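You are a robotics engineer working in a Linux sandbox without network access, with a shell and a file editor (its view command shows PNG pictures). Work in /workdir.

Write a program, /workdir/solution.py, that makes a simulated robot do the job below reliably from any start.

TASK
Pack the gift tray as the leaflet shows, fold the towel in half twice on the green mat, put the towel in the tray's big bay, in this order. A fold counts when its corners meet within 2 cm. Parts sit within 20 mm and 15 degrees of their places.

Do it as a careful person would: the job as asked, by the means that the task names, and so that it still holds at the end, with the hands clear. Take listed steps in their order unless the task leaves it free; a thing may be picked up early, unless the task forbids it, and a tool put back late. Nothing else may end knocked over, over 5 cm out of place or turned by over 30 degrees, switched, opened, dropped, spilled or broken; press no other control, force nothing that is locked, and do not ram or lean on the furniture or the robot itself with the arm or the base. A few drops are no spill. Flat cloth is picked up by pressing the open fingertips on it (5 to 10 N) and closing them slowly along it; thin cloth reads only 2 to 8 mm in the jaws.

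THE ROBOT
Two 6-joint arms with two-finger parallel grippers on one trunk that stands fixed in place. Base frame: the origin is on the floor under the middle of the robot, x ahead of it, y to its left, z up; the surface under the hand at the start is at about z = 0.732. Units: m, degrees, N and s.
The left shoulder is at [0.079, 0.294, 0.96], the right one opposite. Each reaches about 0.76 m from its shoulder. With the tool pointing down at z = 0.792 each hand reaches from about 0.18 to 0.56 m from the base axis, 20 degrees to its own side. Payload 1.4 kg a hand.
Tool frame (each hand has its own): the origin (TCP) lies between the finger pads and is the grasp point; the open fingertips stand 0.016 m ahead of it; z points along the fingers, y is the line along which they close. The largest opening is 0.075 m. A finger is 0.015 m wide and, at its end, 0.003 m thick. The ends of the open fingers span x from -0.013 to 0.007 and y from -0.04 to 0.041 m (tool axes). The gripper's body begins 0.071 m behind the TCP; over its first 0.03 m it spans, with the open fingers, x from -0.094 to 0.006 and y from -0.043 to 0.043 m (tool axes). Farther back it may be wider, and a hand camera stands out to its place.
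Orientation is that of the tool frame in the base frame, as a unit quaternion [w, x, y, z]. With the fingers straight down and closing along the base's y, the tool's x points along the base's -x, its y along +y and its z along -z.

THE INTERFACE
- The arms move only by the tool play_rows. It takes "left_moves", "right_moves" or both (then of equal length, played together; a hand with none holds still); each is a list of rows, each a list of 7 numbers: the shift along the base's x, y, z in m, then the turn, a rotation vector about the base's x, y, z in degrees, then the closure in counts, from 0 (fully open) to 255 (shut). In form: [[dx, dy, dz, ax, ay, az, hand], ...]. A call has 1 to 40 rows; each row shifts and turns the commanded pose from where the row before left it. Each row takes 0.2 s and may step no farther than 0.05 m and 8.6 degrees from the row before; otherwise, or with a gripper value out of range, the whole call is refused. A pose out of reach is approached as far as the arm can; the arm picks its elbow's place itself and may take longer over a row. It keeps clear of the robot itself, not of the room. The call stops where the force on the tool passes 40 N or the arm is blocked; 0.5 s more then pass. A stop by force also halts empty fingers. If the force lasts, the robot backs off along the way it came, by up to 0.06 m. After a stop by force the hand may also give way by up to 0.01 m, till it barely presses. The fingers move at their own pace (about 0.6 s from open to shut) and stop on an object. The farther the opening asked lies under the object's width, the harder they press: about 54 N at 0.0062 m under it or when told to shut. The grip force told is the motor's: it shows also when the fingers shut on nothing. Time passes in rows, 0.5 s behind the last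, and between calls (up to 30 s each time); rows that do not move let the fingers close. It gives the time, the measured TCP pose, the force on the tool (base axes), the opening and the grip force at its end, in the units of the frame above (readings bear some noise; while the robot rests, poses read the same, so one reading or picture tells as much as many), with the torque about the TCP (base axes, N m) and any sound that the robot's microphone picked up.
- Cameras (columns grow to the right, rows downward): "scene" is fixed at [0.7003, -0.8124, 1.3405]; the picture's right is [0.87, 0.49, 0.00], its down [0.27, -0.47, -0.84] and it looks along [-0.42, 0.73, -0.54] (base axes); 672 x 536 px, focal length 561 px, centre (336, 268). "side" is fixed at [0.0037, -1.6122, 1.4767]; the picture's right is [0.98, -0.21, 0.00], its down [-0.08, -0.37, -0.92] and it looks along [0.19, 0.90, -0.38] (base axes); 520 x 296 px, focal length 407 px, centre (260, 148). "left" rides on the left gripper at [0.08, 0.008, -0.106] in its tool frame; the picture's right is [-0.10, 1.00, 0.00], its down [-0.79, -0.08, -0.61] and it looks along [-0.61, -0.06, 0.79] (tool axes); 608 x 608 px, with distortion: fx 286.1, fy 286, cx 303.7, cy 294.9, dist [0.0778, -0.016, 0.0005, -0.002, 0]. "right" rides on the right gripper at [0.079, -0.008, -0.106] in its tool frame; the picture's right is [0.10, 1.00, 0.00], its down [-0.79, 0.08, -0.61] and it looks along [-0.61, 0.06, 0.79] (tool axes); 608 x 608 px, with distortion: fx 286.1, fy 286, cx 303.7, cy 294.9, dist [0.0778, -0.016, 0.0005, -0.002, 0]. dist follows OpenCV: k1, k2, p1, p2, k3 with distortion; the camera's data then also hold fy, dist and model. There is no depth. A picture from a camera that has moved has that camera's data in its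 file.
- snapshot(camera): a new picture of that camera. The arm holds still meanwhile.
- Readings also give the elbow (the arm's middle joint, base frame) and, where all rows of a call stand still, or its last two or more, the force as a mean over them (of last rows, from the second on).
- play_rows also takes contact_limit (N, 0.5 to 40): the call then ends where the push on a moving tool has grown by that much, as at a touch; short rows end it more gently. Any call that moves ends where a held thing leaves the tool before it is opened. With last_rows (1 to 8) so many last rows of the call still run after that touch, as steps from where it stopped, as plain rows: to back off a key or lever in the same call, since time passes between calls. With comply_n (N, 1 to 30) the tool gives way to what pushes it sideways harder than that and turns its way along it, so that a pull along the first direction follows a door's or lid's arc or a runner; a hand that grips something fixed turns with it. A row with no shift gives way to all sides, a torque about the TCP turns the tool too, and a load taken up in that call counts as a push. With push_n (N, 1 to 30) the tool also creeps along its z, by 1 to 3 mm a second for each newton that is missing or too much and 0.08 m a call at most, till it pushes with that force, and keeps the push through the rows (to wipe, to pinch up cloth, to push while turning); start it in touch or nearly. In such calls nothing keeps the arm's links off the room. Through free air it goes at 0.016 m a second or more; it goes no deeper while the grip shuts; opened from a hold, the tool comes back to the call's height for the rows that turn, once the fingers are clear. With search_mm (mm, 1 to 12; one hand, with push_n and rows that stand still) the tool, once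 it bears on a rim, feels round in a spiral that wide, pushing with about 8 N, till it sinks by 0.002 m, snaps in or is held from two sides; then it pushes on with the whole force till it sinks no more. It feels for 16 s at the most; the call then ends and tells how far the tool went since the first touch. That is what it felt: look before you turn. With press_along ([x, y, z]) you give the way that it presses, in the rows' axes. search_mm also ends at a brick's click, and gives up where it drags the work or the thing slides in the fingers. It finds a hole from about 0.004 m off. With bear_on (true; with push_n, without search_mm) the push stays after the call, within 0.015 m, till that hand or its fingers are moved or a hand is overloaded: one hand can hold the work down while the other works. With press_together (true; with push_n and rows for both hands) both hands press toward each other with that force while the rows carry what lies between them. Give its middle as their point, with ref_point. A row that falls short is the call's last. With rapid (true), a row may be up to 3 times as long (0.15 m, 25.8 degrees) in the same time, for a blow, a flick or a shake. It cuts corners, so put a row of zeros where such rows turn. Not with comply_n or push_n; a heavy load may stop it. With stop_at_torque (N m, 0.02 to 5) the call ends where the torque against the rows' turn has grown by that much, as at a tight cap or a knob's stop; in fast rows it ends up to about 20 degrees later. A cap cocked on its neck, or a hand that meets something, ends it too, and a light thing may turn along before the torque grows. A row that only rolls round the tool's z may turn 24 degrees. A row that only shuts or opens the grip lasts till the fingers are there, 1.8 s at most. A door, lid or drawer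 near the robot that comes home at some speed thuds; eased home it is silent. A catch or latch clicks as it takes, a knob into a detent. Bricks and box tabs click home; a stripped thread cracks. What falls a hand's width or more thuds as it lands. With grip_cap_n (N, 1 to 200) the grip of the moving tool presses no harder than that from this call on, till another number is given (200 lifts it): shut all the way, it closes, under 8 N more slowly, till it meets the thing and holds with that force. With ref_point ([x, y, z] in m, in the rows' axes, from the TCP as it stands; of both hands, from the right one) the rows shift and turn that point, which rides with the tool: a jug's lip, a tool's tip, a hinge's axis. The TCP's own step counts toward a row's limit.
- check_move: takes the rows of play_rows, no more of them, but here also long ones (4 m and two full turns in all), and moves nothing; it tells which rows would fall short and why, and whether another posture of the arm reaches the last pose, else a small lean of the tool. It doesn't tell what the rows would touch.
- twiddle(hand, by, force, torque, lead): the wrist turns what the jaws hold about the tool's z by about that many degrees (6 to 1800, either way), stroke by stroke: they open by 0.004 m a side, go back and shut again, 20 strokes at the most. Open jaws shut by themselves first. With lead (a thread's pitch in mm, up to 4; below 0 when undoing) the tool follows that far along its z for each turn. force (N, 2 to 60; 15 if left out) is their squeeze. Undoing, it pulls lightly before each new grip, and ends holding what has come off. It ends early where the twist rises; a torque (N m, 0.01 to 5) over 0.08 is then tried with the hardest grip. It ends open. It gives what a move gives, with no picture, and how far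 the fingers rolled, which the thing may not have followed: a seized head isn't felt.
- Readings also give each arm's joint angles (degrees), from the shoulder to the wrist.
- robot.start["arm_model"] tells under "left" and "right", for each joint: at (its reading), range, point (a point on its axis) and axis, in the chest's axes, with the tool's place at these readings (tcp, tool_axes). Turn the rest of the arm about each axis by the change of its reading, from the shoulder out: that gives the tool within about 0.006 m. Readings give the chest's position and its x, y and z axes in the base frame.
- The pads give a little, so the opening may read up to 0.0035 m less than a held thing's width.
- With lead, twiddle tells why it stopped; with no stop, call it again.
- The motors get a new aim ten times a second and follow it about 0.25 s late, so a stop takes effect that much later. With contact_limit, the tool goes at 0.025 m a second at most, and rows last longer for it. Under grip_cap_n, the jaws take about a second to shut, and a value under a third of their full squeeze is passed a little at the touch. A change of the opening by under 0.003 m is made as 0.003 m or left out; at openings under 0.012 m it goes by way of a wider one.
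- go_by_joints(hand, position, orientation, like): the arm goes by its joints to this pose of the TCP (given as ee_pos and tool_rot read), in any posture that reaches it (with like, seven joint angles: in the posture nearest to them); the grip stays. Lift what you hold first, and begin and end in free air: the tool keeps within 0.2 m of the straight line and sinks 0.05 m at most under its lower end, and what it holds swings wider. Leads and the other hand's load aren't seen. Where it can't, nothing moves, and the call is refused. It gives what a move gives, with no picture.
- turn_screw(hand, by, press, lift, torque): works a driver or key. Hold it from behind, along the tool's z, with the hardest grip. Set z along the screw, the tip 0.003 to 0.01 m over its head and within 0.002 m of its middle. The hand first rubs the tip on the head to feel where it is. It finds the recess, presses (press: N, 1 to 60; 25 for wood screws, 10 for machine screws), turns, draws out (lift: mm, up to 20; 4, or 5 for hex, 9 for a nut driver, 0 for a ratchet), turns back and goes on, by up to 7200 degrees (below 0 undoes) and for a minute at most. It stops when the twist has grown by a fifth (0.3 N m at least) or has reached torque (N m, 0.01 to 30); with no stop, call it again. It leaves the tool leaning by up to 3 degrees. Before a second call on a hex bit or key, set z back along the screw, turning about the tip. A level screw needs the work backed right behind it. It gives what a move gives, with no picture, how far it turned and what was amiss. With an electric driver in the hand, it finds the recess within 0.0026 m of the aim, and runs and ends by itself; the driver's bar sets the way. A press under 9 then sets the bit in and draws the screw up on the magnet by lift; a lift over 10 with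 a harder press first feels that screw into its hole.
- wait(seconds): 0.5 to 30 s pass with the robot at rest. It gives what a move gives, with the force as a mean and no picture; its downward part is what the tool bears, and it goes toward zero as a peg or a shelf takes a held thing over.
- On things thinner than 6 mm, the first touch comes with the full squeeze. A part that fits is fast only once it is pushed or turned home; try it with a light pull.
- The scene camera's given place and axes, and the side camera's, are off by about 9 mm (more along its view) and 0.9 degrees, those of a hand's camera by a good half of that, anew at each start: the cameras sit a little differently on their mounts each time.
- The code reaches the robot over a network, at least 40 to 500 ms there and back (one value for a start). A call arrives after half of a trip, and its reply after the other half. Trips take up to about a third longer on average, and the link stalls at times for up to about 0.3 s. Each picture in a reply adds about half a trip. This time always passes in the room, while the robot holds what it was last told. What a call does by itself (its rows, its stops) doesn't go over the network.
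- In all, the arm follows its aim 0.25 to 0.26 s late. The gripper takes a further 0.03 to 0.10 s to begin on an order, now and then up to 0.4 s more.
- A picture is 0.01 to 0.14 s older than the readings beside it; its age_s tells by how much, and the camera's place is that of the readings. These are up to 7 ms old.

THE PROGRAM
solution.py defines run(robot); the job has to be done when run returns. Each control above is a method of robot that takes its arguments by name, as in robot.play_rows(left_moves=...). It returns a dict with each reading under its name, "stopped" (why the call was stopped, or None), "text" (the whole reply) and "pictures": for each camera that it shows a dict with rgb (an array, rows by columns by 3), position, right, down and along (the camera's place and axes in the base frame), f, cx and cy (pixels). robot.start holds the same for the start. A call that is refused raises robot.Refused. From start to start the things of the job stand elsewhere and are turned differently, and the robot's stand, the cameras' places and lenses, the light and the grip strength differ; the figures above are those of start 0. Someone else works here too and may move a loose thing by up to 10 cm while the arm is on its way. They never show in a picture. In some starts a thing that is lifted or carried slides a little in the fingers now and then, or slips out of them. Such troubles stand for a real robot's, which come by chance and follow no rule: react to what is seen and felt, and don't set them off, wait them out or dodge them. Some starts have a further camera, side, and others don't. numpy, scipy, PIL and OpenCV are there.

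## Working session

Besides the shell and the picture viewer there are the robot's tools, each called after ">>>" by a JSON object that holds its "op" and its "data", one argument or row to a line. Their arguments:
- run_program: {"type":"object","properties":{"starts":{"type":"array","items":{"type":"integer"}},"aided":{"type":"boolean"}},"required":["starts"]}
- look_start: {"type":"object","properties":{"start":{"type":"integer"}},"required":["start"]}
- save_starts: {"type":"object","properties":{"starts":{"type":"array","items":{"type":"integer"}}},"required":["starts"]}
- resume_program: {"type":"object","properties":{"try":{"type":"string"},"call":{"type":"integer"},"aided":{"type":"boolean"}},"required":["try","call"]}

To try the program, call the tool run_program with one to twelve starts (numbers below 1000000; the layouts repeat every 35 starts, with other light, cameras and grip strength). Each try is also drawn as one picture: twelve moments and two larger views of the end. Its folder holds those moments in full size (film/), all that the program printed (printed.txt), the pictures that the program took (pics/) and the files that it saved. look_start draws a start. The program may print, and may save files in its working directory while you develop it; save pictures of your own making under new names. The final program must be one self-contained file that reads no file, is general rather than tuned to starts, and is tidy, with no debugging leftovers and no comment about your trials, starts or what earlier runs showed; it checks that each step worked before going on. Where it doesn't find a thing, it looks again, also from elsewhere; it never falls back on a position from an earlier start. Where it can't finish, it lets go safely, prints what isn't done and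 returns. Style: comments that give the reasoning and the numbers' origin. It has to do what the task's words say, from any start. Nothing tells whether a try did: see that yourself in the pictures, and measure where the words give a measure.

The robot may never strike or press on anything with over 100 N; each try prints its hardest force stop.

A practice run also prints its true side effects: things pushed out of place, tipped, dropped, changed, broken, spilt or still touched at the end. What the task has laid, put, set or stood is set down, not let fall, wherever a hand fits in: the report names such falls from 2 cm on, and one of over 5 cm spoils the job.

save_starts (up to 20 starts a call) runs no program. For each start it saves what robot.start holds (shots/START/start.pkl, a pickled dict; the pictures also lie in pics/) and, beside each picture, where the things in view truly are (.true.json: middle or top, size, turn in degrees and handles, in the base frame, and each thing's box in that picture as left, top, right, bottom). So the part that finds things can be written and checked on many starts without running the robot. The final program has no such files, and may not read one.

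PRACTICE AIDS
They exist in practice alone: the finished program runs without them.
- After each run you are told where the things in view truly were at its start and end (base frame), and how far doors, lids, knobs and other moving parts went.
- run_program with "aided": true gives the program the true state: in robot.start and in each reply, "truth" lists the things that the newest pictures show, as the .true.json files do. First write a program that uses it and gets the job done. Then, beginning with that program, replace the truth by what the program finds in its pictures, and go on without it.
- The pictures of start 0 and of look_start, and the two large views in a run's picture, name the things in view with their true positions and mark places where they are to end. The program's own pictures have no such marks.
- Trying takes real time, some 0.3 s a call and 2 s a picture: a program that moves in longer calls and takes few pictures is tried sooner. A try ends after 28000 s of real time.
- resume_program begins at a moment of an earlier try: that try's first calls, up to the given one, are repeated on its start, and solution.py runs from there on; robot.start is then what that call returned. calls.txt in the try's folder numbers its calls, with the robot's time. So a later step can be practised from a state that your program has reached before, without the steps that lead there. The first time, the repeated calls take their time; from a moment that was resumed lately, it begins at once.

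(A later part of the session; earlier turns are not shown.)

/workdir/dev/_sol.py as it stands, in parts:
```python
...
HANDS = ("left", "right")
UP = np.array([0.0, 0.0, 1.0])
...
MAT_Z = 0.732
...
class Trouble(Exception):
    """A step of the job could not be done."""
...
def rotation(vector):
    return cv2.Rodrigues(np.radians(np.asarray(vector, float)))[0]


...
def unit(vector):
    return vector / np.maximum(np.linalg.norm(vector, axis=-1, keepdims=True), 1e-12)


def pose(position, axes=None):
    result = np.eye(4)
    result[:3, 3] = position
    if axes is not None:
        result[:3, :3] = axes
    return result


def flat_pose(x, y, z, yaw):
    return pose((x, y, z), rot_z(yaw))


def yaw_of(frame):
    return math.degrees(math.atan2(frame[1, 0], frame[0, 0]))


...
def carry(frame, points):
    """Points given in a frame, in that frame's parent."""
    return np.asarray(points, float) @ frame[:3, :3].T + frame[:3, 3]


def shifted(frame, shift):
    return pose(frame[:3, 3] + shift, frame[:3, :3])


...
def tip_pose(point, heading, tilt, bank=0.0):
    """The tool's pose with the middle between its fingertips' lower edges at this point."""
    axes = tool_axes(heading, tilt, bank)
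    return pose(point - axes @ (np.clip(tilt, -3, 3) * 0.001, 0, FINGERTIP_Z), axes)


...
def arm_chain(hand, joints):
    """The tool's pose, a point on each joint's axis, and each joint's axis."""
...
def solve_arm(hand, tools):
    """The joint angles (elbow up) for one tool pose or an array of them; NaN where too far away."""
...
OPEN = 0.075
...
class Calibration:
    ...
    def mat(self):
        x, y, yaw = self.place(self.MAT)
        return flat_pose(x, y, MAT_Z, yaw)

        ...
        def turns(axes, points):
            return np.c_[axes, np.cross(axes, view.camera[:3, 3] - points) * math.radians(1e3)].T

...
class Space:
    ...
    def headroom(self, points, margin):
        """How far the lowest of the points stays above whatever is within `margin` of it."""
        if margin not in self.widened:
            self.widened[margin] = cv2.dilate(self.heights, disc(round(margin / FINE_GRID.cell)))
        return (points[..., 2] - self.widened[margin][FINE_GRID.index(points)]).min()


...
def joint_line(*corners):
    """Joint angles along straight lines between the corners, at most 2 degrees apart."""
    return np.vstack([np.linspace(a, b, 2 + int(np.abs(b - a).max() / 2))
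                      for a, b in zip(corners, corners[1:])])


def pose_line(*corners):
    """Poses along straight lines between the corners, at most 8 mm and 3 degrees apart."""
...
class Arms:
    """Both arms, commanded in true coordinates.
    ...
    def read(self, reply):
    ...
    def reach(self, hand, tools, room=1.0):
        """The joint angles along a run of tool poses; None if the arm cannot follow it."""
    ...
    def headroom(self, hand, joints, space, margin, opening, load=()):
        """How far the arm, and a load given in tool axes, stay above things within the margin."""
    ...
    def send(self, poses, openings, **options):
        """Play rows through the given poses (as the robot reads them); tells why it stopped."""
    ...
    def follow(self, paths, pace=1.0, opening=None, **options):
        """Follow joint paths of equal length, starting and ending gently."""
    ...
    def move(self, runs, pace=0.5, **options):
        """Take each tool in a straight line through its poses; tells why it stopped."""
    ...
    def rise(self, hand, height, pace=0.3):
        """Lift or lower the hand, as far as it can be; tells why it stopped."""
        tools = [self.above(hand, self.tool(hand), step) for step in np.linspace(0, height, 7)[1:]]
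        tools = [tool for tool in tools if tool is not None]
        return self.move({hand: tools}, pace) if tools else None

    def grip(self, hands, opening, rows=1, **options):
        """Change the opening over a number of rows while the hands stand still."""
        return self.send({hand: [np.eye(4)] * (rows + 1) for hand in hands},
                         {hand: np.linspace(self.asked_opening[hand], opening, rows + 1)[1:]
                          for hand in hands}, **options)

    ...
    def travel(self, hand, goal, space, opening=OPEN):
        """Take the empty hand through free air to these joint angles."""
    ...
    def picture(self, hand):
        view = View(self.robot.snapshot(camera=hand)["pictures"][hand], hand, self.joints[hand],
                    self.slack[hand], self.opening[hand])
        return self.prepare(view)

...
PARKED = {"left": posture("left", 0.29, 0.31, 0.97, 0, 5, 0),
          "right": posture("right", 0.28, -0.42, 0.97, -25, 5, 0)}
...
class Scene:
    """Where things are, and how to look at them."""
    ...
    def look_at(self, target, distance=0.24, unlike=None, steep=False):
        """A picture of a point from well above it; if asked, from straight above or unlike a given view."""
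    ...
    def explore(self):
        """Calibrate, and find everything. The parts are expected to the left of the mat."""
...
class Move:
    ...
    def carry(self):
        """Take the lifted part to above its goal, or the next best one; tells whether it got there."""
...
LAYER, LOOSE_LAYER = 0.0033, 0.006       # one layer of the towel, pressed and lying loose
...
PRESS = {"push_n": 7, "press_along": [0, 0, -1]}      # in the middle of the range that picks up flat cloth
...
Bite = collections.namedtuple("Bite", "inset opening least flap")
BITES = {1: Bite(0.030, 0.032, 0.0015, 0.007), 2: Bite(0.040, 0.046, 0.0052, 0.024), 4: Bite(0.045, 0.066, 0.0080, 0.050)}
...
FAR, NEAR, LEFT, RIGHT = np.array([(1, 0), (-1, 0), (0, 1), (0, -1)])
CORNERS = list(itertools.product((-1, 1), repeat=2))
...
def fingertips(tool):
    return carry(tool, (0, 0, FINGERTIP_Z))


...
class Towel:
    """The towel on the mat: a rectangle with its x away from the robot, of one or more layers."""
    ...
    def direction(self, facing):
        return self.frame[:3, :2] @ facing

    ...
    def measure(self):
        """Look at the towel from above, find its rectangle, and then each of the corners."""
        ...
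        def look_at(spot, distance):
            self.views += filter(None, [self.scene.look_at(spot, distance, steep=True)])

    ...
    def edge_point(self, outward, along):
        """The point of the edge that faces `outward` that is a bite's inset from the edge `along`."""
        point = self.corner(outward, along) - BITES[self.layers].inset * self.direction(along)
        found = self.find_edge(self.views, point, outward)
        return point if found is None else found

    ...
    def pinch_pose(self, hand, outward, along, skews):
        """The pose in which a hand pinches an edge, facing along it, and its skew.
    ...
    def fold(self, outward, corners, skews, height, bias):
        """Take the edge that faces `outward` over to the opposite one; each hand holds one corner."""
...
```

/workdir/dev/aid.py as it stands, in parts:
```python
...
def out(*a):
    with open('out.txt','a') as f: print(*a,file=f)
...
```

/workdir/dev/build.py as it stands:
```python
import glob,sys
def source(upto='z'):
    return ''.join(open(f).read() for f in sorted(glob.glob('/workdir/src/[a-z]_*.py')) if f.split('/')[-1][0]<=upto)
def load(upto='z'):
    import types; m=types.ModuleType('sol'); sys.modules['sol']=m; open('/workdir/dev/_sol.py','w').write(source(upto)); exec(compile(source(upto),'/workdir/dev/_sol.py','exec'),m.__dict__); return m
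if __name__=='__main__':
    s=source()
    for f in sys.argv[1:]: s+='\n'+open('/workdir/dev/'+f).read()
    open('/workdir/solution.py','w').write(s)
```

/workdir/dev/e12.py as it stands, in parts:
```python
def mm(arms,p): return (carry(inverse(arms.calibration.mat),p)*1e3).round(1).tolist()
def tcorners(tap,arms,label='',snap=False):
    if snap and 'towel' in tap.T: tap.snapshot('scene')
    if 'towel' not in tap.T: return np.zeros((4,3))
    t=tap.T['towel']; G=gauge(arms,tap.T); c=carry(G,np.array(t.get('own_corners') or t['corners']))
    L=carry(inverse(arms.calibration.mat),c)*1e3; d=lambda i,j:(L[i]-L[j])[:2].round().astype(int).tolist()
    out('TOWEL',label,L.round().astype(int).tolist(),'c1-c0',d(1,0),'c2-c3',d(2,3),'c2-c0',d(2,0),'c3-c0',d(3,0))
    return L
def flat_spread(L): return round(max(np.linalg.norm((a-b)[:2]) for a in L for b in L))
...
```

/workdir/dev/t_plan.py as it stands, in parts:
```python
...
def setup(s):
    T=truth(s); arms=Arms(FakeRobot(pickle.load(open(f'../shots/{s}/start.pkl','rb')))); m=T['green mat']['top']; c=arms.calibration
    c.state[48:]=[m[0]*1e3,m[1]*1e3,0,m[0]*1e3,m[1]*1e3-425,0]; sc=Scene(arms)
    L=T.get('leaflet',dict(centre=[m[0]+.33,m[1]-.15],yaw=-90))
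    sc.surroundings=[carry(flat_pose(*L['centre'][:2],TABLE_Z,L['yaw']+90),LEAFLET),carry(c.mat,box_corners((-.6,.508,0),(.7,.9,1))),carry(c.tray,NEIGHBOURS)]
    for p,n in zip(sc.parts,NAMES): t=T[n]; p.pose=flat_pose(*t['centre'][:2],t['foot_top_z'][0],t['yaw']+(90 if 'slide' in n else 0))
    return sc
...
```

>>> {"op": "resume_program", "data": {
  "try": "027_start5",
  "call": 126,
  "aided": true
}}

```text
start 5: the program ran to its end; ended at 339 s after 22 calls; force stops 0; side effects: none; picture: runs/028_start5/film.png
truly, at the start (base frame, m): blue left-foot slide middle [0.434, 0.485, 0.761], turned 65.0 degrees; blue right-foot slide middle [0.355, 0.348, 0.761], turned -92.0 degrees; soap bar middle [0.64, 0.414, 0.743], turned 170.0 degrees; nail brush middle [0.671, 0.498, 0.743], turned 59.0 degrees; bubble bath middle [0.566, 0.337, 0.766], turned -60.0 degrees; towel middle [0.445, 0.086, 0.735], its own corners [[0.32, -0.117, 0.735], [0.582, -0.101, 0.736], [0.564, 0.281, 0.735], [0.302, 0.265, 0.735]], 100% lying open; green mat top [0.445, 0.085, 0.732], turned -90.0 degrees; tray's big bay top [0.445, -0.25, 0.735], turned -90.0 degrees; gift tray middle [0.445, -0.34, 0.748], turned -90.0 degrees
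truly, at the end (base frame, m): blue left-foot slide middle [0.434, 0.485, 0.761], turned 65.0 degrees; blue right-foot slide middle [0.355, 0.348, 0.761], turned -92.0 degrees; soap bar middle [0.64, 0.414, 0.743], turned 170.0 degrees; nail brush middle [0.671, 0.498, 0.743], turned 59.0 degrees; bubble bath middle [0.566, 0.337, 0.766], turned -60.0 degrees; towel middle [0.437, -0.255, 0.752], its own corners [[0.404, -0.172, 0.742], [0.541, -0.312, 0.738], [0.55, -0.31, 0.743], [0.531, -0.325, 0.749]], 27% lying open; green mat top [0.445, 0.085, 0.732], turned -90.0 degrees; tray's big bay top [0.445, -0.25, 0.735], turned -90.0 degrees; gift tray middle [0.445, -0.34, 0.748], turned -90.0 degrees; leaflet middle [0.779, -0.041, 0.863], turned -94.0 degrees; small grey right-foot slide middle [0.505, -0.617, 0.761], turned 93.0 degrees
lean40 027_start5 w8.4 before [[-2, 2], [11, 6], [0, 1]] after [[137, -140], [146, -138], [127, -153]] d [[139, -142], [135, -144], [127, -154]] spread 14>201
```

>>> {"op": "resume_program", "data": {
  "try": "027_start18",
  "call": 102,
  "aided": true
}}

```text
start 18: the program ran to its end; ended at 305 s after 22 calls; force stops 0; side effects: none; picture: runs/029_start18/film.png
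truly, at the start (base frame, m): blue left-foot slide middle [0.394, 0.346, 0.761], turned 86.0 degrees; blue right-foot slide middle [0.356, 0.216, 0.761], turned -96.0 degrees; soap bar middle [0.546, 0.339, 0.743], turned -1.0 degrees; nail brush middle [0.614, 0.243, 0.743], turned -143.0 degrees; bubble bath middle [0.521, 0.237, 0.766], turned -169.0 degrees; towel middle [0.445, -0.064, 0.735], its own corners [[0.32, -0.267, 0.735], [0.582, -0.251, 0.736], [0.564, 0.131, 0.735], [0.302, 0.115, 0.735]], 100% lying open; green mat top [0.445, -0.065, 0.732], turned -90.0 degrees; tray's big bay top [0.445, -0.4, 0.735], turned -90.0 degrees
truly, at the end (base frame, m): blue left-foot slide middle [0.394, 0.346, 0.761], turned 86.0 degrees; blue right-foot slide middle [0.356, 0.216, 0.761], turned -96.0 degrees; soap bar middle [0.546, 0.339, 0.743], turned -1.0 degrees; nail brush middle [0.614, 0.243, 0.743], turned -143.0 degrees; bubble bath middle [0.521, 0.237, 0.766], turned -169.0 degrees; towel middle [0.452, -0.408, 0.748], its own corners [[0.533, -0.473, 0.738], [0.54, -0.469, 0.742], [0.551, -0.47, 0.744], [0.528, -0.485, 0.753]], 28% lying open; green mat top [0.445, -0.065, 0.732], turned -90.0 degrees; tray's big bay top [0.445, -0.4, 0.735], turned -90.0 degrees; gift tray middle [0.445, -0.49, 0.748], turned -90.0 degrees; leaflet middle [0.765, -0.185, 0.863], turned -89.0 degrees
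lean40 027_start18 w8.3 before [[3, 4], [15, 9], [3, 6]] after [[7, 4], [18, 3], [-5, -12]] d [[4, 0], [3, -6], [-8, -18]] spread 17>27
```

```bash
cd /workdir; ls -la --time-style=full-iso runs | tail -4
```

```text
drwxr-xr-x  4 agent agent 4096 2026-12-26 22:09:29.847460693 +0000 027_start5
drwxr-xr-x  4 agent agent 4096 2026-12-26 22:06:43.131453662 +0000 027_start7
drwxr-xr-x  4 agent agent 4096 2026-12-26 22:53:57.247573200 +0000 028_start5
drwxr-xr-x  4 agent agent 4096 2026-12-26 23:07:45.467608133 +0000 029_start18
```

```bash
cd /workdir && cut -c1-200 runs/028_start5/out.txt | head -40; grep -E "hang|TOWEL" runs/029_start18/out.txt | cut -c1-170
```

```text
RESUME (np.float64(0.00019999999999999185), '027_start5', 126)
TOWEL before [[-123, -179, 3], [-121, -177, 9], [-117, -190, 14], [-122, -179, 22]] c1-c0 [2, 2] c2-c3 [5, -11] c2-c0 [6, -11] c3-c0 [1, 0]
hang 5 0
hang 5 0
hang 5 15
pinch_pose right [-69.7, -164.5, 8.0] z [ 0.13  0.2  -0.97] y [-0.06  0.98  0.2 ] 0
hang 5 0
#127 t279.4 (0+5.8) 20  r [0.3716, -0.085, 0.8042] [ 28  33 104  32  81  26] F [2.4, 1.1, 0.0] w 0.075 0.1  
#128 snap right idx 0 (1.4)
#129 t281.1 (7+1.5) 2  r [0.3714, -0.085, 0.8037] [ 28  32 105  32  81  26] F [1.6, 0.8, -0.3] w 0.066 0.1  
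#130 t282.9 (9+2.7) 6  r [0.3742, -0.0837, 0.772] [ 28  36 108  24  81  26] F [-0.7, -0.4, 0.5] w 0.066 0.0  
#131 t284.2 (12+2.3) 3  r [0.372, -0.0851, 0.7652] [ 28  37 108  24  81  27] F [-1.2, -1.1, 1.4] w 0.066 0.0  
#132 t285.5 (14+4.8) 3  r [0.3726, -0.085, 0.7585] [ 28  38 108  23  81  27] F [-0.7, -0.1, 1.4] w 0.066 0.0  
#133 t287.2 (19+8.9) 5 {'push_n': 7, 'press_along': [0, 0, -1]} r [0.3725, -0.0849, 0.7562] [ 28  39 108  22  81  27] F [-1.0, -0.2, 8.4] w 0.066 0.0  
#134 t292.5 (28+30.2) 18  r [0.376, -0.0713, 0.7606] [ 28  39 108  20  78  27] F [0.1, -0.2, 0.9] w 0.0169 4.3 stopped in row 13 (right hand): the held thing left the tool; the commanded pose is now t
#135 t301.1 (58+58.3) 6 {'push_n': 7, 'press_along': [0, 0, -1]} r [0.3768, -0.0684, 0.7575] [ 28  40 108  19  76  28] F [-2.6, -2.1, 9.8] w 0.0087 49.6  
#136 t302.2 (116+8.1) 2  r [0.3768, -0.0684, 0.7575] [ 28  40 108  19  76  28] F [-2.5, -2.7, 9.8] w 0.0087 49.9  
#137 t303.7 (124+10.6) 4  r [0.3771, -0.068, 0.7625] [ 28  38 108  20  77  28] F [2.4, 1.0, 0.2] w 0.0085 50.0  
#138 t305.2 (135+9.7) 4  r [0.3737, -0.0708, 0.7731] [ 28  37 107  23  78  28] F [0.9, -0.6, -0.9] w 0.0084 49.8  
PINCH 4 [0.0084] {'right': np.float64(47.6)} corners [[-117.0, -189.9]]
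#139 t308.7 (144+18.0) 14  r [0.3752, -0.0562, 0.962] [34 34 64 78 90 33] F [-2.8, -2.3, -1.8] w 0.0082 49.7  
#140 t316.2 (162+41.5) 34  r [0.3558, -0.2521, 0.9536] [ 14   8 101  70  84 -74] F [1.9, 0.8, 0.1] w 0.0081 49.9  
#141 t322.5 (204+36.8) 28  r [0.5025, -0.271, 0.7834] [  6  64  52  78  81 -85] F [-6.3, 0.6, 0.6] w 0.008 49.4  
#142 t325.0 (241+13.5) 9  r [0.5011, -0.2717, 0.7785] [  6  67  48  80  81 -85] F [-4.3, 1.1, -0.1] w 0.008 48.8  
#143 t327.3 (254+11.6) 8  r [0.4969, -0.2723, 0.7741] [  6  67  50  79  82 -85] F [3.9, 0.0, 0.1] w 0.008 49.9  
#144 snap right idx 1 (2.4)
TOWEL landed [[-41, -257, 9], [79, -383, 42], [71, -384, 52], [38, -397, 69]] c1-c0 [120, -126] c2-c3 [33, 13] c2-c0 [112, -127] c3-c0 [79, -140]
  LANDED {'right': [49.5, -352.8, 23.7]}
#145 t334.1 (268+27.8) 4  r [0.4921, -0.2729, 0.7764] [  6  67  50  81  82 -84] F [7.2, 0.9, 0.0] w 0.0749 0.0  
#146 t336.2 (296+7.8) 7  r [0.4704, -0.2751, 0.8441] [  6  56  55  86  82 -84] F [11.1, 0.8, 0.1] w 0.0749 0.0  
#147 t338.6 (304+2.6) 7  r [0.425, -0.206, 0.8868] [ 26  33  86  67 102 -73] F [5.0, 1.7, -0.3] w 0.0749 0.2  
#148 snap right idx 2 (1.8)
TOWEL stowed [[-41, -257, 10], [96, -397, 6], [105, -395, 11], [86, -410, 17]] c1-c0 [137, -140] c2-c3 [19, 15] c2-c0 [146, -138] c3-c0 [127, -153]
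RESULT lean40 027_start5 w8.4 before [[-2, 2], [11, 6], [0, 1]] after [[137, -140], [146, -138], [127, -153]] d [[139, -142], [135, -144], [127, -154]] spread 14>201 309s
TOWEL before [[-123, -195, 3], [-119, -198, 8], [-114, -210, 12], [-117, -198, 19]] c1-c0 [4, -3] c2-c3 [3, -12] c2-c0 [9, -15] c3-c0 [6, -3]
hang 5 0
hang 5 0
hang 0 15
hang 5 0
TOWEL landed [[79, -402, 27], [74, -393, 47], [80, -386, 41], [59, -406, 65]] c1-c0 [-5, 9] c2-c3 [21, 20] c2-c0 [1, 16] c3-c0 [-20, -4]
TOWEL stowed [[88, -408, 6], [95, -404, 10], [106, -405, 12], [83, -420, 21]] c1-c0 [7, 4] c2-c3 [23, 15] c2-c0 [18, 3] c3-c0 [-5, -12]
```

```bash
cd /workdir && sed -n 1,131p src/a_geom.py; cat src/d_space.py
```

```text
"""Pack the bath-set gift tray, fold the towel twice and lay it in the tray's big bay.

The readings put a hand up to some degrees off, so the program first calibrates both arms and
their cameras on the mat and the tray, and then plans in true coordinates (m, degrees).
"""
import collections
import copy
import functools
import itertools
import math

import cv2
import numpy as np
from scipy import ndimage, spatial

HANDS = ("left", "right")
UP = np.array([0.0, 0.0, 1.0])

# Sizes of the things of the job. Heights are above the floor.
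TABLE_Z = 0.730
MAT_Z = 0.732
MAT_HALF = np.array([0.160, 0.210])
TRAY_HALF = np.array([0.135, 0.185])
TRAY_TOP_Z = 0.766
TRAY_FLOOR_Z = 0.735


class Trouble(Exception):
    """A step of the job could not be done."""


# ---------------------------------------------------------------------------------------------
# Poses and kinematics
# ---------------------------------------------------------------------------------------------

def rotation(vector):
    return cv2.Rodrigues(np.radians(np.asarray(vector, float)))[0]


def rotation_vector(matrix):
    return np.degrees(cv2.Rodrigues(np.ascontiguousarray(matrix))[0].ravel())


def rot_x(angle):
    c, s = math.cos(math.radians(angle)), math.sin(math.radians(angle))
    return np.array([[1, 0, 0], [0, c, -s], [0, s, c]])


def rot_y(angle):
    c, s = math.cos(math.radians(angle)), math.sin(math.radians(angle))
    return np.array([[c, 0, s], [0, 1, 0], [-s, 0, c]])


def rot_z(angle):
    c, s = math.cos(math.radians(angle)), math.sin(math.radians(angle))
    return np.array([[c, -s, 0], [s, c, 0], [0, 0, 1]])


def wrap(angle, period=360.0):
    return (angle + period / 2) % period - period / 2


def unit(vector):
    return vector / np.maximum(np.linalg.norm(vector, axis=-1, keepdims=True), 1e-12)


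def pose(position, axes=None):
    result = np.eye(4)
    result[:3, 3] = position
    if axes is not None:
        result[:3, :3] = axes
    return result


def flat_pose(x, y, z, yaw):
    return pose((x, y, z), rot_z(yaw))


def yaw_of(frame):
    return math.degrees(math.atan2(frame[1, 0], frame[0, 0]))


def inverse(frame):
    return pose(-frame[:3, :3].T @ frame[:3, 3], frame[:3, :3].T)


def carry(frame, points):
    """Points given in a frame, in that frame's parent."""
    return np.asarray(points, float) @ frame[:3, :3].T + frame[:3, 3]


def shifted(frame, shift):
    return pose(frame[:3, 3] + shift, frame[:3, :3])


def blend(a, b, share):
    turn = rotation(share * rotation_vector(b[:3, :3] @ a[:3, :3].T))
    return pose(a[:3, 3] + share * (b[:3, 3] - a[:3, 3]), turn @ a[:3, :3])


def gap(a, b):
    """Distance and angle between two poses."""
    return (np.linalg.norm(b[:3, 3] - a[:3, 3]),
            np.linalg.norm(rotation_vector(b[:3, :3] @ a[:3, :3].T)))


def box_corners(low, high):
    return np.array(list(itertools.product(*zip(low, high))), float)


def box_surface(low, high, spacing):
    """Points on the faces of a box."""
    lines = [np.linspace(a, b, 2 + int((b - a) / spacing)) for a, b in zip(low, high)]
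    points = np.stack(np.meshgrid(*lines, indexing="ij"), -1).reshape(-1, 3)
    return points[(np.isclose(points, low) | np.isclose(points, high)).any(1)]


def tool_axes(heading, tilt, bank=0.0):
    """Fingers down, the camera looking towards `heading`, the fingers tilted that way by `tilt`.

    Without bank the closing line stays level, so both fingertips are equally high.
    """
    return rot_z(heading) @ rot_y(-tilt) @ rot_x(bank) @ np.diag([-1.0, 1.0, -1.0])


def tip_pose(point, heading, tilt, bank=0.0):
    """The tool's pose with the middle between its fingertips' lower edges at this point."""
    axes = tool_axes(heading, tilt, bank)
    return pose(point - axes @ (np.clip(tilt, -3, 3) * 0.001, 0, FINGERTIP_Z), axes)




# ---------------------------------------------------------------------------------------------
# Free space
# ---------------------------------------------------------------------------------------------

# The gripper's body and its camera (tool axes), each with 3 mm to spare.
GRIPPER_POINTS = np.vstack([box_surface((-0.097, -0.046, -0.104), (0.009, 0.046, -0.055), 0.018),
                            box_surface((0.065, -0.026, -0.131), (0.105, 0.026, -0.093), 0.014)])
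# The wrist's motors and the links are 34 mm in radius at most; balls of 44 mm stand in for them.
LINK_BALL = 0.044 * unit(box_surface((-1, -1, -1), (1, 1, 1), 1.5))


@functools.lru_cache(maxsize=None)
def hand_points(opening):
    """Points on the fingers and the gripper, in the tool frame."""
    levels = np.arange(FINGERTIP_Z, -0.072, -0.003)
    points = [GRIPPER_POINTS]
    for side in (-1, 1):
        corners = finger_points(opening, side).reshape(len(FINGER_Z), -1)
        corners = np.array([np.interp(-levels, -FINGER_Z, column) for column in corners.T])
        corners = corners.T.reshape(-1, 4, 3)
        points += [corners.reshape(-1, 3), corners[::2, :2].mean(1), corners[::2, 2:].mean(1)]
    return np.vstack(points)


def link_points(hand, joints):
    """Points around the forearm and the wrist."""
    tool, points, axes = arm_chain(hand, joints)
    elbow, pitch, wrist = points[2:5]
    outward = -MIRROR[hand] * axes[4]       # the fifth joint's housing juts out this way
    centres = [elbow + (pitch - elbow) * share for share in (0, 0.25, 0.5, 0.75)]
    centres += [pitch + 0.012 * axes[3], pitch - 0.012 * axes[3], wrist,
                wrist + 0.04 * tool[:3, 2], wrist + 0.075 * outward]
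    return (np.array(centres)[:, None] + LINK_BALL).reshape(-1, 3)


FINE_GRID = Grid((0.1, -0.8), (0.9, 0.75), 0.001)
# The platform on which the arms stand, and their feet, as far as the robot keeps clear of them.
ROBOT_SOLIDS = [box_corners((0.0, -0.43, 0.79), (0.165, 0.43, 0.85)),
                box_corners((0.0, 0.24, 0.85), (0.135, 0.36, 1.0)),
                box_corners((0.0, -0.36, 0.85), (0.135, -0.24, 1.0))]
# The tray's floor, its four walls and its two dividers (mm, from the middle of its floor).
TRAY_SOLIDS = [box_corners(low, high) * 1e-3 for low, high in (
    ((-135, -185, -5), (135, 185, 0)),
    ((-135, -185, 0), (-130, 185, 31)), ((130, -185, 0), (135, 185, 31)),
    ((-135, -185, 0), (135, -180, 31)), ((-135, 180, 0), (135, 185, 31)),
    ((-135, -4.5, 0), (135, 0, 31)), ((70, -185, 0), (74, 0, 31)))]
# Another job's things, up to 62 mm high, lie from 5 cm to the right of the tray on.
NEIGHBOURS = box_corners((-0.2, -0.6, 0), (0.2, -0.235, 0.065))
TOWEL_HALF = np.array([0.131, 0.191])
TOWEL_Z = 0.7365


class Space:
    """The room as a map of heights, with convex solids standing in it."""

    def __init__(self, solids):
        self.heights = np.full(FINE_GRID.shape, TABLE_Z, np.float32)
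        for corners in solids:
            low, high = FINE_GRID.index(corners.min(0)), FINE_GRID.index(corners.max(0))
            window = np.s_[low[0]:high[0] + 1, low[1]:high[1] + 1]
            cells = FINE_GRID.points[window]
            covered = np.zeros(cells.shape[:2], np.uint8)
            fill_hull(covered, (corners[:, :2] - cells[0, 0])[:, ::-1] / FINE_GRID.cell, 1)
            faces = spatial.ConvexHull(corners).equations
            faces = faces[faces[:, 2] > 0.1]
            tops = (-(cells @ faces[:, :2].T + faces[:, 3]) / faces[:, 2]).min(-1)
            self.heights[window] = np.maximum(self.heights[window], covered * tops)
        self.widened = {}

    def headroom(self, points, margin):
        """How far the lowest of the points stays above whatever is within `margin` of it."""
        if margin not in self.widened:
            self.widened[margin] = cv2.dilate(self.heights, disc(round(margin / FINE_GRID.cell)))
        return (points[..., 2] - self.widened[margin][FINE_GRID.index(points)]).min()
```

```bash
cd /workdir && cat > dev/e14.py <<'E'
# scoop pinch experiment
import os,random
def ticket(name,options):
    base='/workdir/data/tickets_'+name
    try:
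        os.makedirs(base,exist_ok=True)
        for k in range(200):
            try: os.mkdir(base+'/%d'%k); break
            except FileExistsError: pass
    except OSError as e: out('no ticket',e); k=random.Random(os.urandom(8)).randrange(999)
    v=options[k%len(options)]; out('VARIANT',k,v); print('V',k,v); return v
def tips(arms,hand,label):
    t=arms.tool(hand); o=arms.opening[hand]/2
    out('  TIPS',label,[mm(arms,carry(t,(0,s*o,.016))) for s in(-1,1)],'bank %.0f'%np.degrees(np.arcsin(t[2,1])),'w',arms.opening[hand])
def scoop_pinch(T,p):
    arms=T.arms; hand='right'; BITES[4]=bite=Bite(p['inset'],p['opening'],.006,.05)
    tool=T.pinch_pose(hand,RIGHT,NEAR,[0])[0]
    arms.travel('left',PARKED['left'],T.space); arms.travel(hand,arms.reach(hand,[shifted(tool,.05*UP)])[0],T.space)
    arms.grip([hand],bite.opening,rows=1)
    for h in (.008,.008,0): arms.move({hand:[shifted(tool,h*UP)]},pace=.3)
    arms.grip([hand],bite.opening,rows=5,**PRESS); tips(arms,hand,'pressed')
    H=4*LAYER; tip=fingertips(tool); axis=np.cross(tool[:3,1],UP); axis=unit(axis); inward=unit(tool[:3,1]*(1,1,0))
    def bank(o): return min(math.degrees(math.asin(min(H/max(o,1e-6),1))),p['bank'])
    def at(o):
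        b=bank(o); R=rotation(axis*(b-bank(bite.opening)))
        mid=tip+UP*(max(o,.01)/2*math.sin(math.radians(b))-H/2)+inward*p['follow']*(bite.opening-max(o,.01))/2
        return pose(mid+R@(tool[:3,3]-tip),R@tool[:3,:3])
    for press in ({},PRESS):
        o0=arms.opening[hand]; os_=np.r_[o0]
        while os_[-1]>0:
            o=os_[-1]; step=.004
            while bank(o-step)-bank(o)>3.5: step-=.0005
            os_=np.r_[os_,max(o-step,0)]
        path=arms.reach(hand,[at(o) for o in os_],room=-3)
        if not arms.send({hand:[arm_chain(hand,j)[0] for j in path]},{hand:os_[1:]},**press): break
        tips(arms,hand,'stopped')
    arms.grip([hand],0,rows=2); tips(arms,hand,'shut')
    for _ in range(2): arms.move({hand:[shifted(arms.tool(hand),(.02+MAT_Z+.008-fingertips(arms.tool(hand))[2])*UP)]},pace=.3)
    return arms.opening[hand]
def hang(T,point,heading,bank0=0):
    for tilt,bank in sorted(itertools.product(range(-20,50,5),range(-60,61,5)),key=lambda a:abs(a[0]-5)+abs(a[1]-bank0)):
        tool=tip_pose(point,heading,tilt,bank); j=T.arms.reach('right',[tool],room=4.)
        if j is not None and T.arms.headroom('right',j[0],T.space,.004,.012)>0: out('hang',tilt,bank); return tool
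    raise Trouble('no hang')
def release(T,tool):
    arms=T.arms
    for _ in range(2): arms.move({'right':[tool]},pace=.3)
    arms.grip(['right'],OPEN,rows=4)
    up=shifted(tool,-.075*unit(tool[:3,2]*(1,1,1)))
    if arms.reach('right',[up]) is None: arms.rise('right',.07,pace=.4)
    else: arms.move({'right':[up]},pace=.4)
def cycle(T,p,final,lean):
    arms,tray,sc=T.arms,T.arms.calibration.tray,T.scene; A=tcorners(arms.robot,arms,'before'); yaw=yaw_of(T.frame)
    peeled=hang(T,T.edge_point(RIGHT,NEAR)+T.direction(.05*LEFT)+.208*UP,yaw)
    if final:
        y=.09-T.half[0]+p['inset']; dy=(.065-p['inset'])
        way=[hang(T,carry(tray,q),yaw_of(tray)+90,b) for q,b in (((-.085,y+dy,.2),0),((-.085,y+dy,.145),0),((.04,y,.028),lean))]
    else:
        e=carry(arms.calibration.mat,(-.125+p['inset'],-.13,0)); f=arms.calibration.mat[:3,:3]; dx=(.065-p['inset']); yaw=yaw_of(arms.calibration.mat)
        way=[hang(T,e+f@q,yaw,b) for q,b in (((dx,.125,.2),0),((dx,.125,.145),0),((0,0,.028),lean))]
    w=scoop_pinch(T,p)
    arms.move({'right':pose_line(arms.tool('right'),peeled)[1:]},pace=.5)
    arms.picture('right'); tcorners(arms.robot,arms,'hanging'); w=arms.opening['right']
    arms.follow({'right':joint_line(arms.joints['right'],arms.reach('right',[way[0]])[0])},pace=.5)
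    arms.move({'right':pose_line(*way)[1:]},pace=.3); release(T,way[-1])
    if final: sc.look_at(carry(tray,(0,.09,0)),.28,steep=True)
    else:
        T.frame=arms.calibration.mat@flat_pose(-.06,-.09,0,0); T.views=[sc.look_at(T.frame[:3,3],.28,steep=True)]
    L=tcorners(arms.robot,arms,'after'); turn=np.array([[0,1],[-1,0]])
    a=(A[1:]-A[0])[:,:2]@turn; b=(L[1:]-L[0])[:,:2]@(np.eye(2) if final else turn)
    out('RESULT',dict(p,lean=lean,final=final,w=w,a=a.round().astype(int).tolist(),b=b.round().astype(int).tolist(),sa=flat_spread(A),sb=flat_spread(L)))
    print('w%.1f %d>%d'%(w*1e3,flat_spread(A),flat_spread(L)),end='; ')
    if not final: T.measure()
def folds(tap,sc):
    arms=sc.arms; T=Towel(sc); T.measure()
    T.fold(FAR,{'right':RIGHT,'left':LEFT},range(0,50,5),.055,{'right':.012*RIGHT+.004*NEAR,'left':.006*RIGHT}); L=tcorners(tap,arms); out('F1',(L[1]-L[0])[:2].round(),(L[2]-L[3])[:2].round())
    T.fold(LEFT,{'left':NEAR},[0],.08,{'left':.001*RIGHT+.001*NEAR}); L=tcorners(tap,arms); out('F2',(L[1:]-L[0])[:,:2].round().astype(int).tolist(),flat_spread(L))
    return T
def experiment(tap,arms):
    p=ticket('a',[dict(bank=b,inset=i,opening=.074,follow=.5) for i in(.045,.03,.06,.045) for b in(36,24,11)])
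    sc=Scene(arms); sc.explore(); T=folds(tap,sc)
    leans=[0,30]; random.Random(os.urandom(8)).shuffle(leans)
    for lean in leans: cycle(T,p,False,lean)
    cycle(T,p,True,15)
E
python3 dev/build.py aid.py spy.py e12.py e14.py; sed -n 1,60p dev/t_tw4.py
```

```text
from t_plan import *
import sol
for s in (0,34,11,3,1,2,12,18,7,26,5,21,19,23):
    sc=setup(s); arms=sc.arms; c=arms.calibration
    for p in sc.parts: p.pose=c.tray@flat_pose(*p.place,0,p.turns[0])
    T=Towel(sc); T.frame=c.mat@flat_pose(-.003,-.003,0,3.5); txt=''; t0=time.time()
    def d(t,hd0):
        R=t[:3,:3]; z=R[:,2]; y=R[:,1]; return '(z %.2f %.2f yz %.2f)'%(z[0],z[1],y[2])
    def cs_(): T.corners={w:carry(T.frame,np.r_[w*T.half,0]) for w in CORNERS}
    try:
        for o,cs,sk,h in ((FAR,{'right':RIGHT,'left':LEFT},range(0,50,5),.055),(LEFT,{'left':NEAR},[0],.08)):
            cs_()
            for hand,al in cs.items():
                a,k=T.pinch_pose(hand,o,al,sk); b=T.landing_pose(hand,o,al,a,k,h); txt+=' %s k%d %s->%s'%(hand[0],k,d(a,0),d(b,0))
                if arms.route(hand,arms.reach(hand,[shifted(a,.05*UP)])[0],T.space,OPEN) is None: txt+=' NOROUTE'
            T.frame=shifted(T.frame,-T.frame[:3,:2]@o*((T.half@o)/2-.012)); T.half=T.half*(1-o/2); T.layers*=2
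        cs_(); a,k=T.pinch_pose('right',RIGHT,NEAR,[0]); txt+=' S'+d(a,0)
        if arms.route('right',arms.reach('right',[shifted(a,.05*UP)])[0],T.space,OPEN) is None: txt+=' NOROUTE'
        for pt in ((-.085,.09,.205),(-.085,.09,.155),(.045,.07,.03)): txt+=d(T.hanging_pose(carry(c.tray,pt),90),0)
    except Trouble as e: txt+=' !!! '+str(e)
    print(s,c.mat[:2,3],txt,'%.1fs'%(time.time()-t0))
```

```bash
cd /workdir/dev && sed -n 1,30p t_plan.py | cut -c1-220; grep -n "def solve_arm" -A12 ../src/a_geom.py | head -30; grep -n "JOINT_RANGE =" -A2 ../src/a_geom.py
```

```text
from ld import *
import json,glob,sys
def truth(s):
    T={}
    for k in (s,s+35):
        for f in glob.glob(f'../shots/{k}/pics/*.true.json'):
            for t in json.load(open(f))['things']: T[t['name']]=t
    return T
def setup(s):
    T=truth(s); arms=Arms(FakeRobot(pickle.load(open(f'../shots/{s}/start.pkl','rb')))); m=T['green mat']['top']; c=arms.calibration
    c.state[48:]=[m[0]*1e3,m[1]*1e3,0,m[0]*1e3,m[1]*1e3-425,0]; sc=Scene(arms)
    L=T.get('leaflet',dict(centre=[m[0]+.33,m[1]-.15],yaw=-90))
    sc.surroundings=[carry(flat_pose(*L['centre'][:2],TABLE_Z,L['yaw']+90),LEAFLET),carry(c.mat,box_corners((-.6,.508,0),(.7,.9,1))),carry(c.tray,NEIGHBOURS)]
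    for p,n in zip(sc.parts,NAMES): t=T[n]; p.pose=flat_pose(*t['centre'][:2],t['foot_top_z'][0],t['yaw']+(90 if 'slide' in n else 0))
    return sc
def desc(p,pl):
    g=p.grips[pl.grip]; tilt=np.degrees(np.arcsin(-(p.pose@g)[2,0])); pin=(g[:3,3]+g[:3,:3]@PINCH)*1e3
    return '%s c%.1f t%d h%d pin(%d,%d,%d) w%d o%d%s'%(pl.hand[0],pl.cost,tilt,round(np.degrees(np.arctan2(-g[0,1],g[1,1]))),*pin.round(),p.width(pl.grip)*1e3,pl.opening*1e3,' SKEW' if p.holds[pl.grip]!=pl.grip else '')
def why(sc,p):
    P=Planner(sc,p); st=P.strain('left',p.pose[None],p.grips)[0]; gs=np.flatnonzero(np.isfinite(st)); n=[]
    for sp in (Space([]),Space(sc.surroundings+ROBOT_SOLIDS),P.space): P.space=sp; n.append(sum(bool(P.approach('left',g)) for g in gs))
    return f'({p.pose[0,3]:.3f},{p.pose[1,3]:.3f},{yaw_of(p.pose):.0f}) r={np.linalg.norm(p.pose[:2,3]-ARM_BASE["left"][:2]):.3f} ik {len(gs)} table/walls/all {n}'
if __name__=='__main__':
  for s in map(int,sys.argv[1:]):
    sc=setup(s); t=time.time(); L=[]
    for p in sc.parts:
        txt=p.name[:7]+':'; home=Planner(sc,p).places()[0][0]
        for k in range(3):
            pl=Planner(sc,p).next_move()
            if pl is None: 
157:def solve_arm(hand, tools):
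158-    """The joint angles (elbow up) for one tool pose or an array of them; NaN where too far away."""
159-    side = MIRROR[hand]
160-    x, y, z = np.moveaxis(tools[..., :3, 3] - tools[..., :3, :3] @ TCP_FROM_WRIST - ARM_BASE[hand], -1, 0)
161-    bearing = np.arctan2(y, x)
162-    # The tool's axes as seen in the arm's own upright plane.
163-    c, s = np.cos(bearing)[..., None], np.sin(bearing)[..., None]
164-    ahead = c * tools[..., 0, :3] + s * tools[..., 1, :3]
165-    aside = c * tools[..., 1, :3] - s * tools[..., 0, :3]
166-    pitch = np.arctan2(ahead[..., 2], tools[..., 2, 2]) % (2 * np.pi)
167-    swing = -np.arcsin(np.clip(aside[..., 2], -1, 1))
168-    roll = np.arctan2(aside[..., 0], aside[..., 1])
169-    out = np.hypot(x, y) - SHOULDER_OFFSET - WRIST_LINK * np.sin(pitch)
136:JOINT_RANGE = np.array([[-148, 173], [-88, 118], [2, 175], [-88, 88], [2, 178], [-118, 118]], float)
137-MIRROR = {"left": -1.0, "right": 1.0}
138-ARM_BASE = {"left": np.array([0.06, 0.30, 0.96]), "right": np.array([0.06, -0.30, 0.96])}
```

```bash
cd /workdir/dev && cat > t_dry.py <<'E'
# kinematic dry run of an experiment file: no physics, no pictures
from t_plan import *
import sol
class Kin:
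    def __init__(s,arms): s.arms=arms; s.j=dict(arms.joints); s.w={h:.075 for h in HANDS}; s.T={}; s.log=[{}]; s.rows=0; s.calls=0
    def play_rows(s,**k):
        s.calls+=1
        for h in HANDS:
            for r in k.get(h+'_moves',[]):
                assert np.linalg.norm(r[:3])<=.05 and np.linalg.norm(r[3:6])<=8.6,r
                t=arm_chain(h,s.j[h])[0]; t=pose(t[:3,3]+r[:3],rotation(r[3:6])@t[:3,:3]); s.j[h]=solve_arm(h,t); s.w[h]=max(.075*(1-r[6]/255),.01); s.rows+=1
        r=dict(stopped=None)
        for h in HANDS: r.update({h+'_joint angles':np.insert(s.j[h],2,0),h+'_gripper_width':s.w[h],h+'_grasp_force':50,h+'_contact_force':[0,0,0]})
        return r
def dry(s,files):
    sc=setup(s); arms=sc.arms; c=arms.calibration; arms.robot=Kin(arms)
    for p in sc.parts: p.pose=c.tray@flat_pose(*p.place,0,p.turns[0])
    G=sol.__dict__
    return sc,G
if __name__=='__main__':
    G=sol.__dict__
    for f in ('aid.py','spy.py','e12.py',sys.argv[1]): exec(open(f).read(),G)
    G['out']=lambda *a:print(*a) if not str(a[0]).startswith(('pinch_pose','RESULT')) else 0
    Arms.picture=lambda s,h:None; Scene.look=lambda s,h:None; Towel.measure=lambda s:None; Towel.find_edge=lambda *a:None
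    for s in map(int,sys.argv[2:]):
        sc,_=dry(s,[]); c=sc.arms.calibration; T=Towel(sc); T.layers=4; T.half=T.half/2
        for final,lean in ((False,30),(True,15)):
            T.frame=c.mat@flat_pose(-.06,-.10,0,2); T.corners={w:carry(T.frame,np.r_[w*T.half,0]) for w in CORNERS}
            G['cycle'](T,dict(bank=36,inset=.03,opening=.074,follow=.5),final,lean); T.views=[]
        print()
E
python3 t_dry.py e14.py 0 21 23 3 2>&1 | cut -c1-170
```

```text
hang 5 0
hang 5 0
hang 5 0
hang -10 30
  TIPS pressed [[-91.6, -203.8, 1.3], [-94.3, -130.9, 14.4]] bank 10 w 0.07411764705882352
  TIPS shut [[-93.8, -155.4, 1.1], [-94.1, -147.3, 7.0]] bank 36 w 0.01
w10.0 0>0; hang 5 0
hang 5 0
hang 5 0
hang 5 15
  TIPS pressed [[-91.6, -203.8, 1.3], [-94.3, -130.9, 14.4]] bank 10 w 0.07411764705882352
  TIPS shut [[-93.8, -155.4, 1.1], [-94.1, -147.3, 7.0]] bank 36 w 0.01
w10.0 0>0; 
hang 5 0
hang 10 0
hang 5 0
hang 5 30
  TIPS pressed [[-87.8, -203.3, 2.0], [-92.4, -130.5, 15.0]] bank 10 w 0.07411764705882352
  TIPS shut [[-90.8, -155.0, 1.8], [-91.3, -146.9, 7.7]] bank 36 w 0.01
w10.0 0>0; hang 5 0
hang 5 0
hang 5 0
hang 5 10
  TIPS pressed [[-87.8, -203.4, 2.0], [-92.4, -130.5, 15.0]] bank 10 w 0.07411764705882352
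  TIPS shut [[-90.8, -155.0, 1.8], [-91.3, -146.9, 7.7]] bank 36 w 0.01
w10.0 0>0; 
hang 5 0
hang 10 20
hang 5 20
hang 5 30
  TIPS pressed [[-88.1, -203.2, 2.0], [-92.6, -130.4, 15.1]] bank 10 w 0.07411764705882352
  TIPS shut [[-91.0, -154.9, 1.9], [-91.5, -146.8, 7.7]] bank 36 w 0.01
w10.0 0>0; hang 5 0
hang 5 0
hang 5 0
hang 5 10
  TIPS pressed [[-87.3, -204.7, 2.0], [-91.5, -131.9, 15.1]] bank 10 w 0.07411764705882352
  TIPS shut [[-91.0, -154.9, 1.9], [-91.5, -146.8, 7.7]] bank 36 w 0.01
w10.0 0>0; 
hang 5 0
hang 5 10
hang 5 5
hang -10 30
  TIPS pressed [[-92.1, -203.6, 1.4], [-94.7, -130.7, 14.6]] bank 10 w 0.07411764705882352
  TIPS shut [[-93.8, -155.2, 1.3], [-94.1, -147.1, 7.2]] bank 36 w 0.01
w10.0 0>0; hang 5 0
hang 5 0
hang 5 0
hang 5 15
  TIPS pressed [[-91.1, -204.4, 1.4], [-93.5, -131.5, 14.6]] bank 10 w 0.07411764705882352
  TIPS shut [[-93.8, -155.2, 1.3], [-94.1, -147.1, 7.2]] bank 36 w 0.01
w10.0 0>0; 
```

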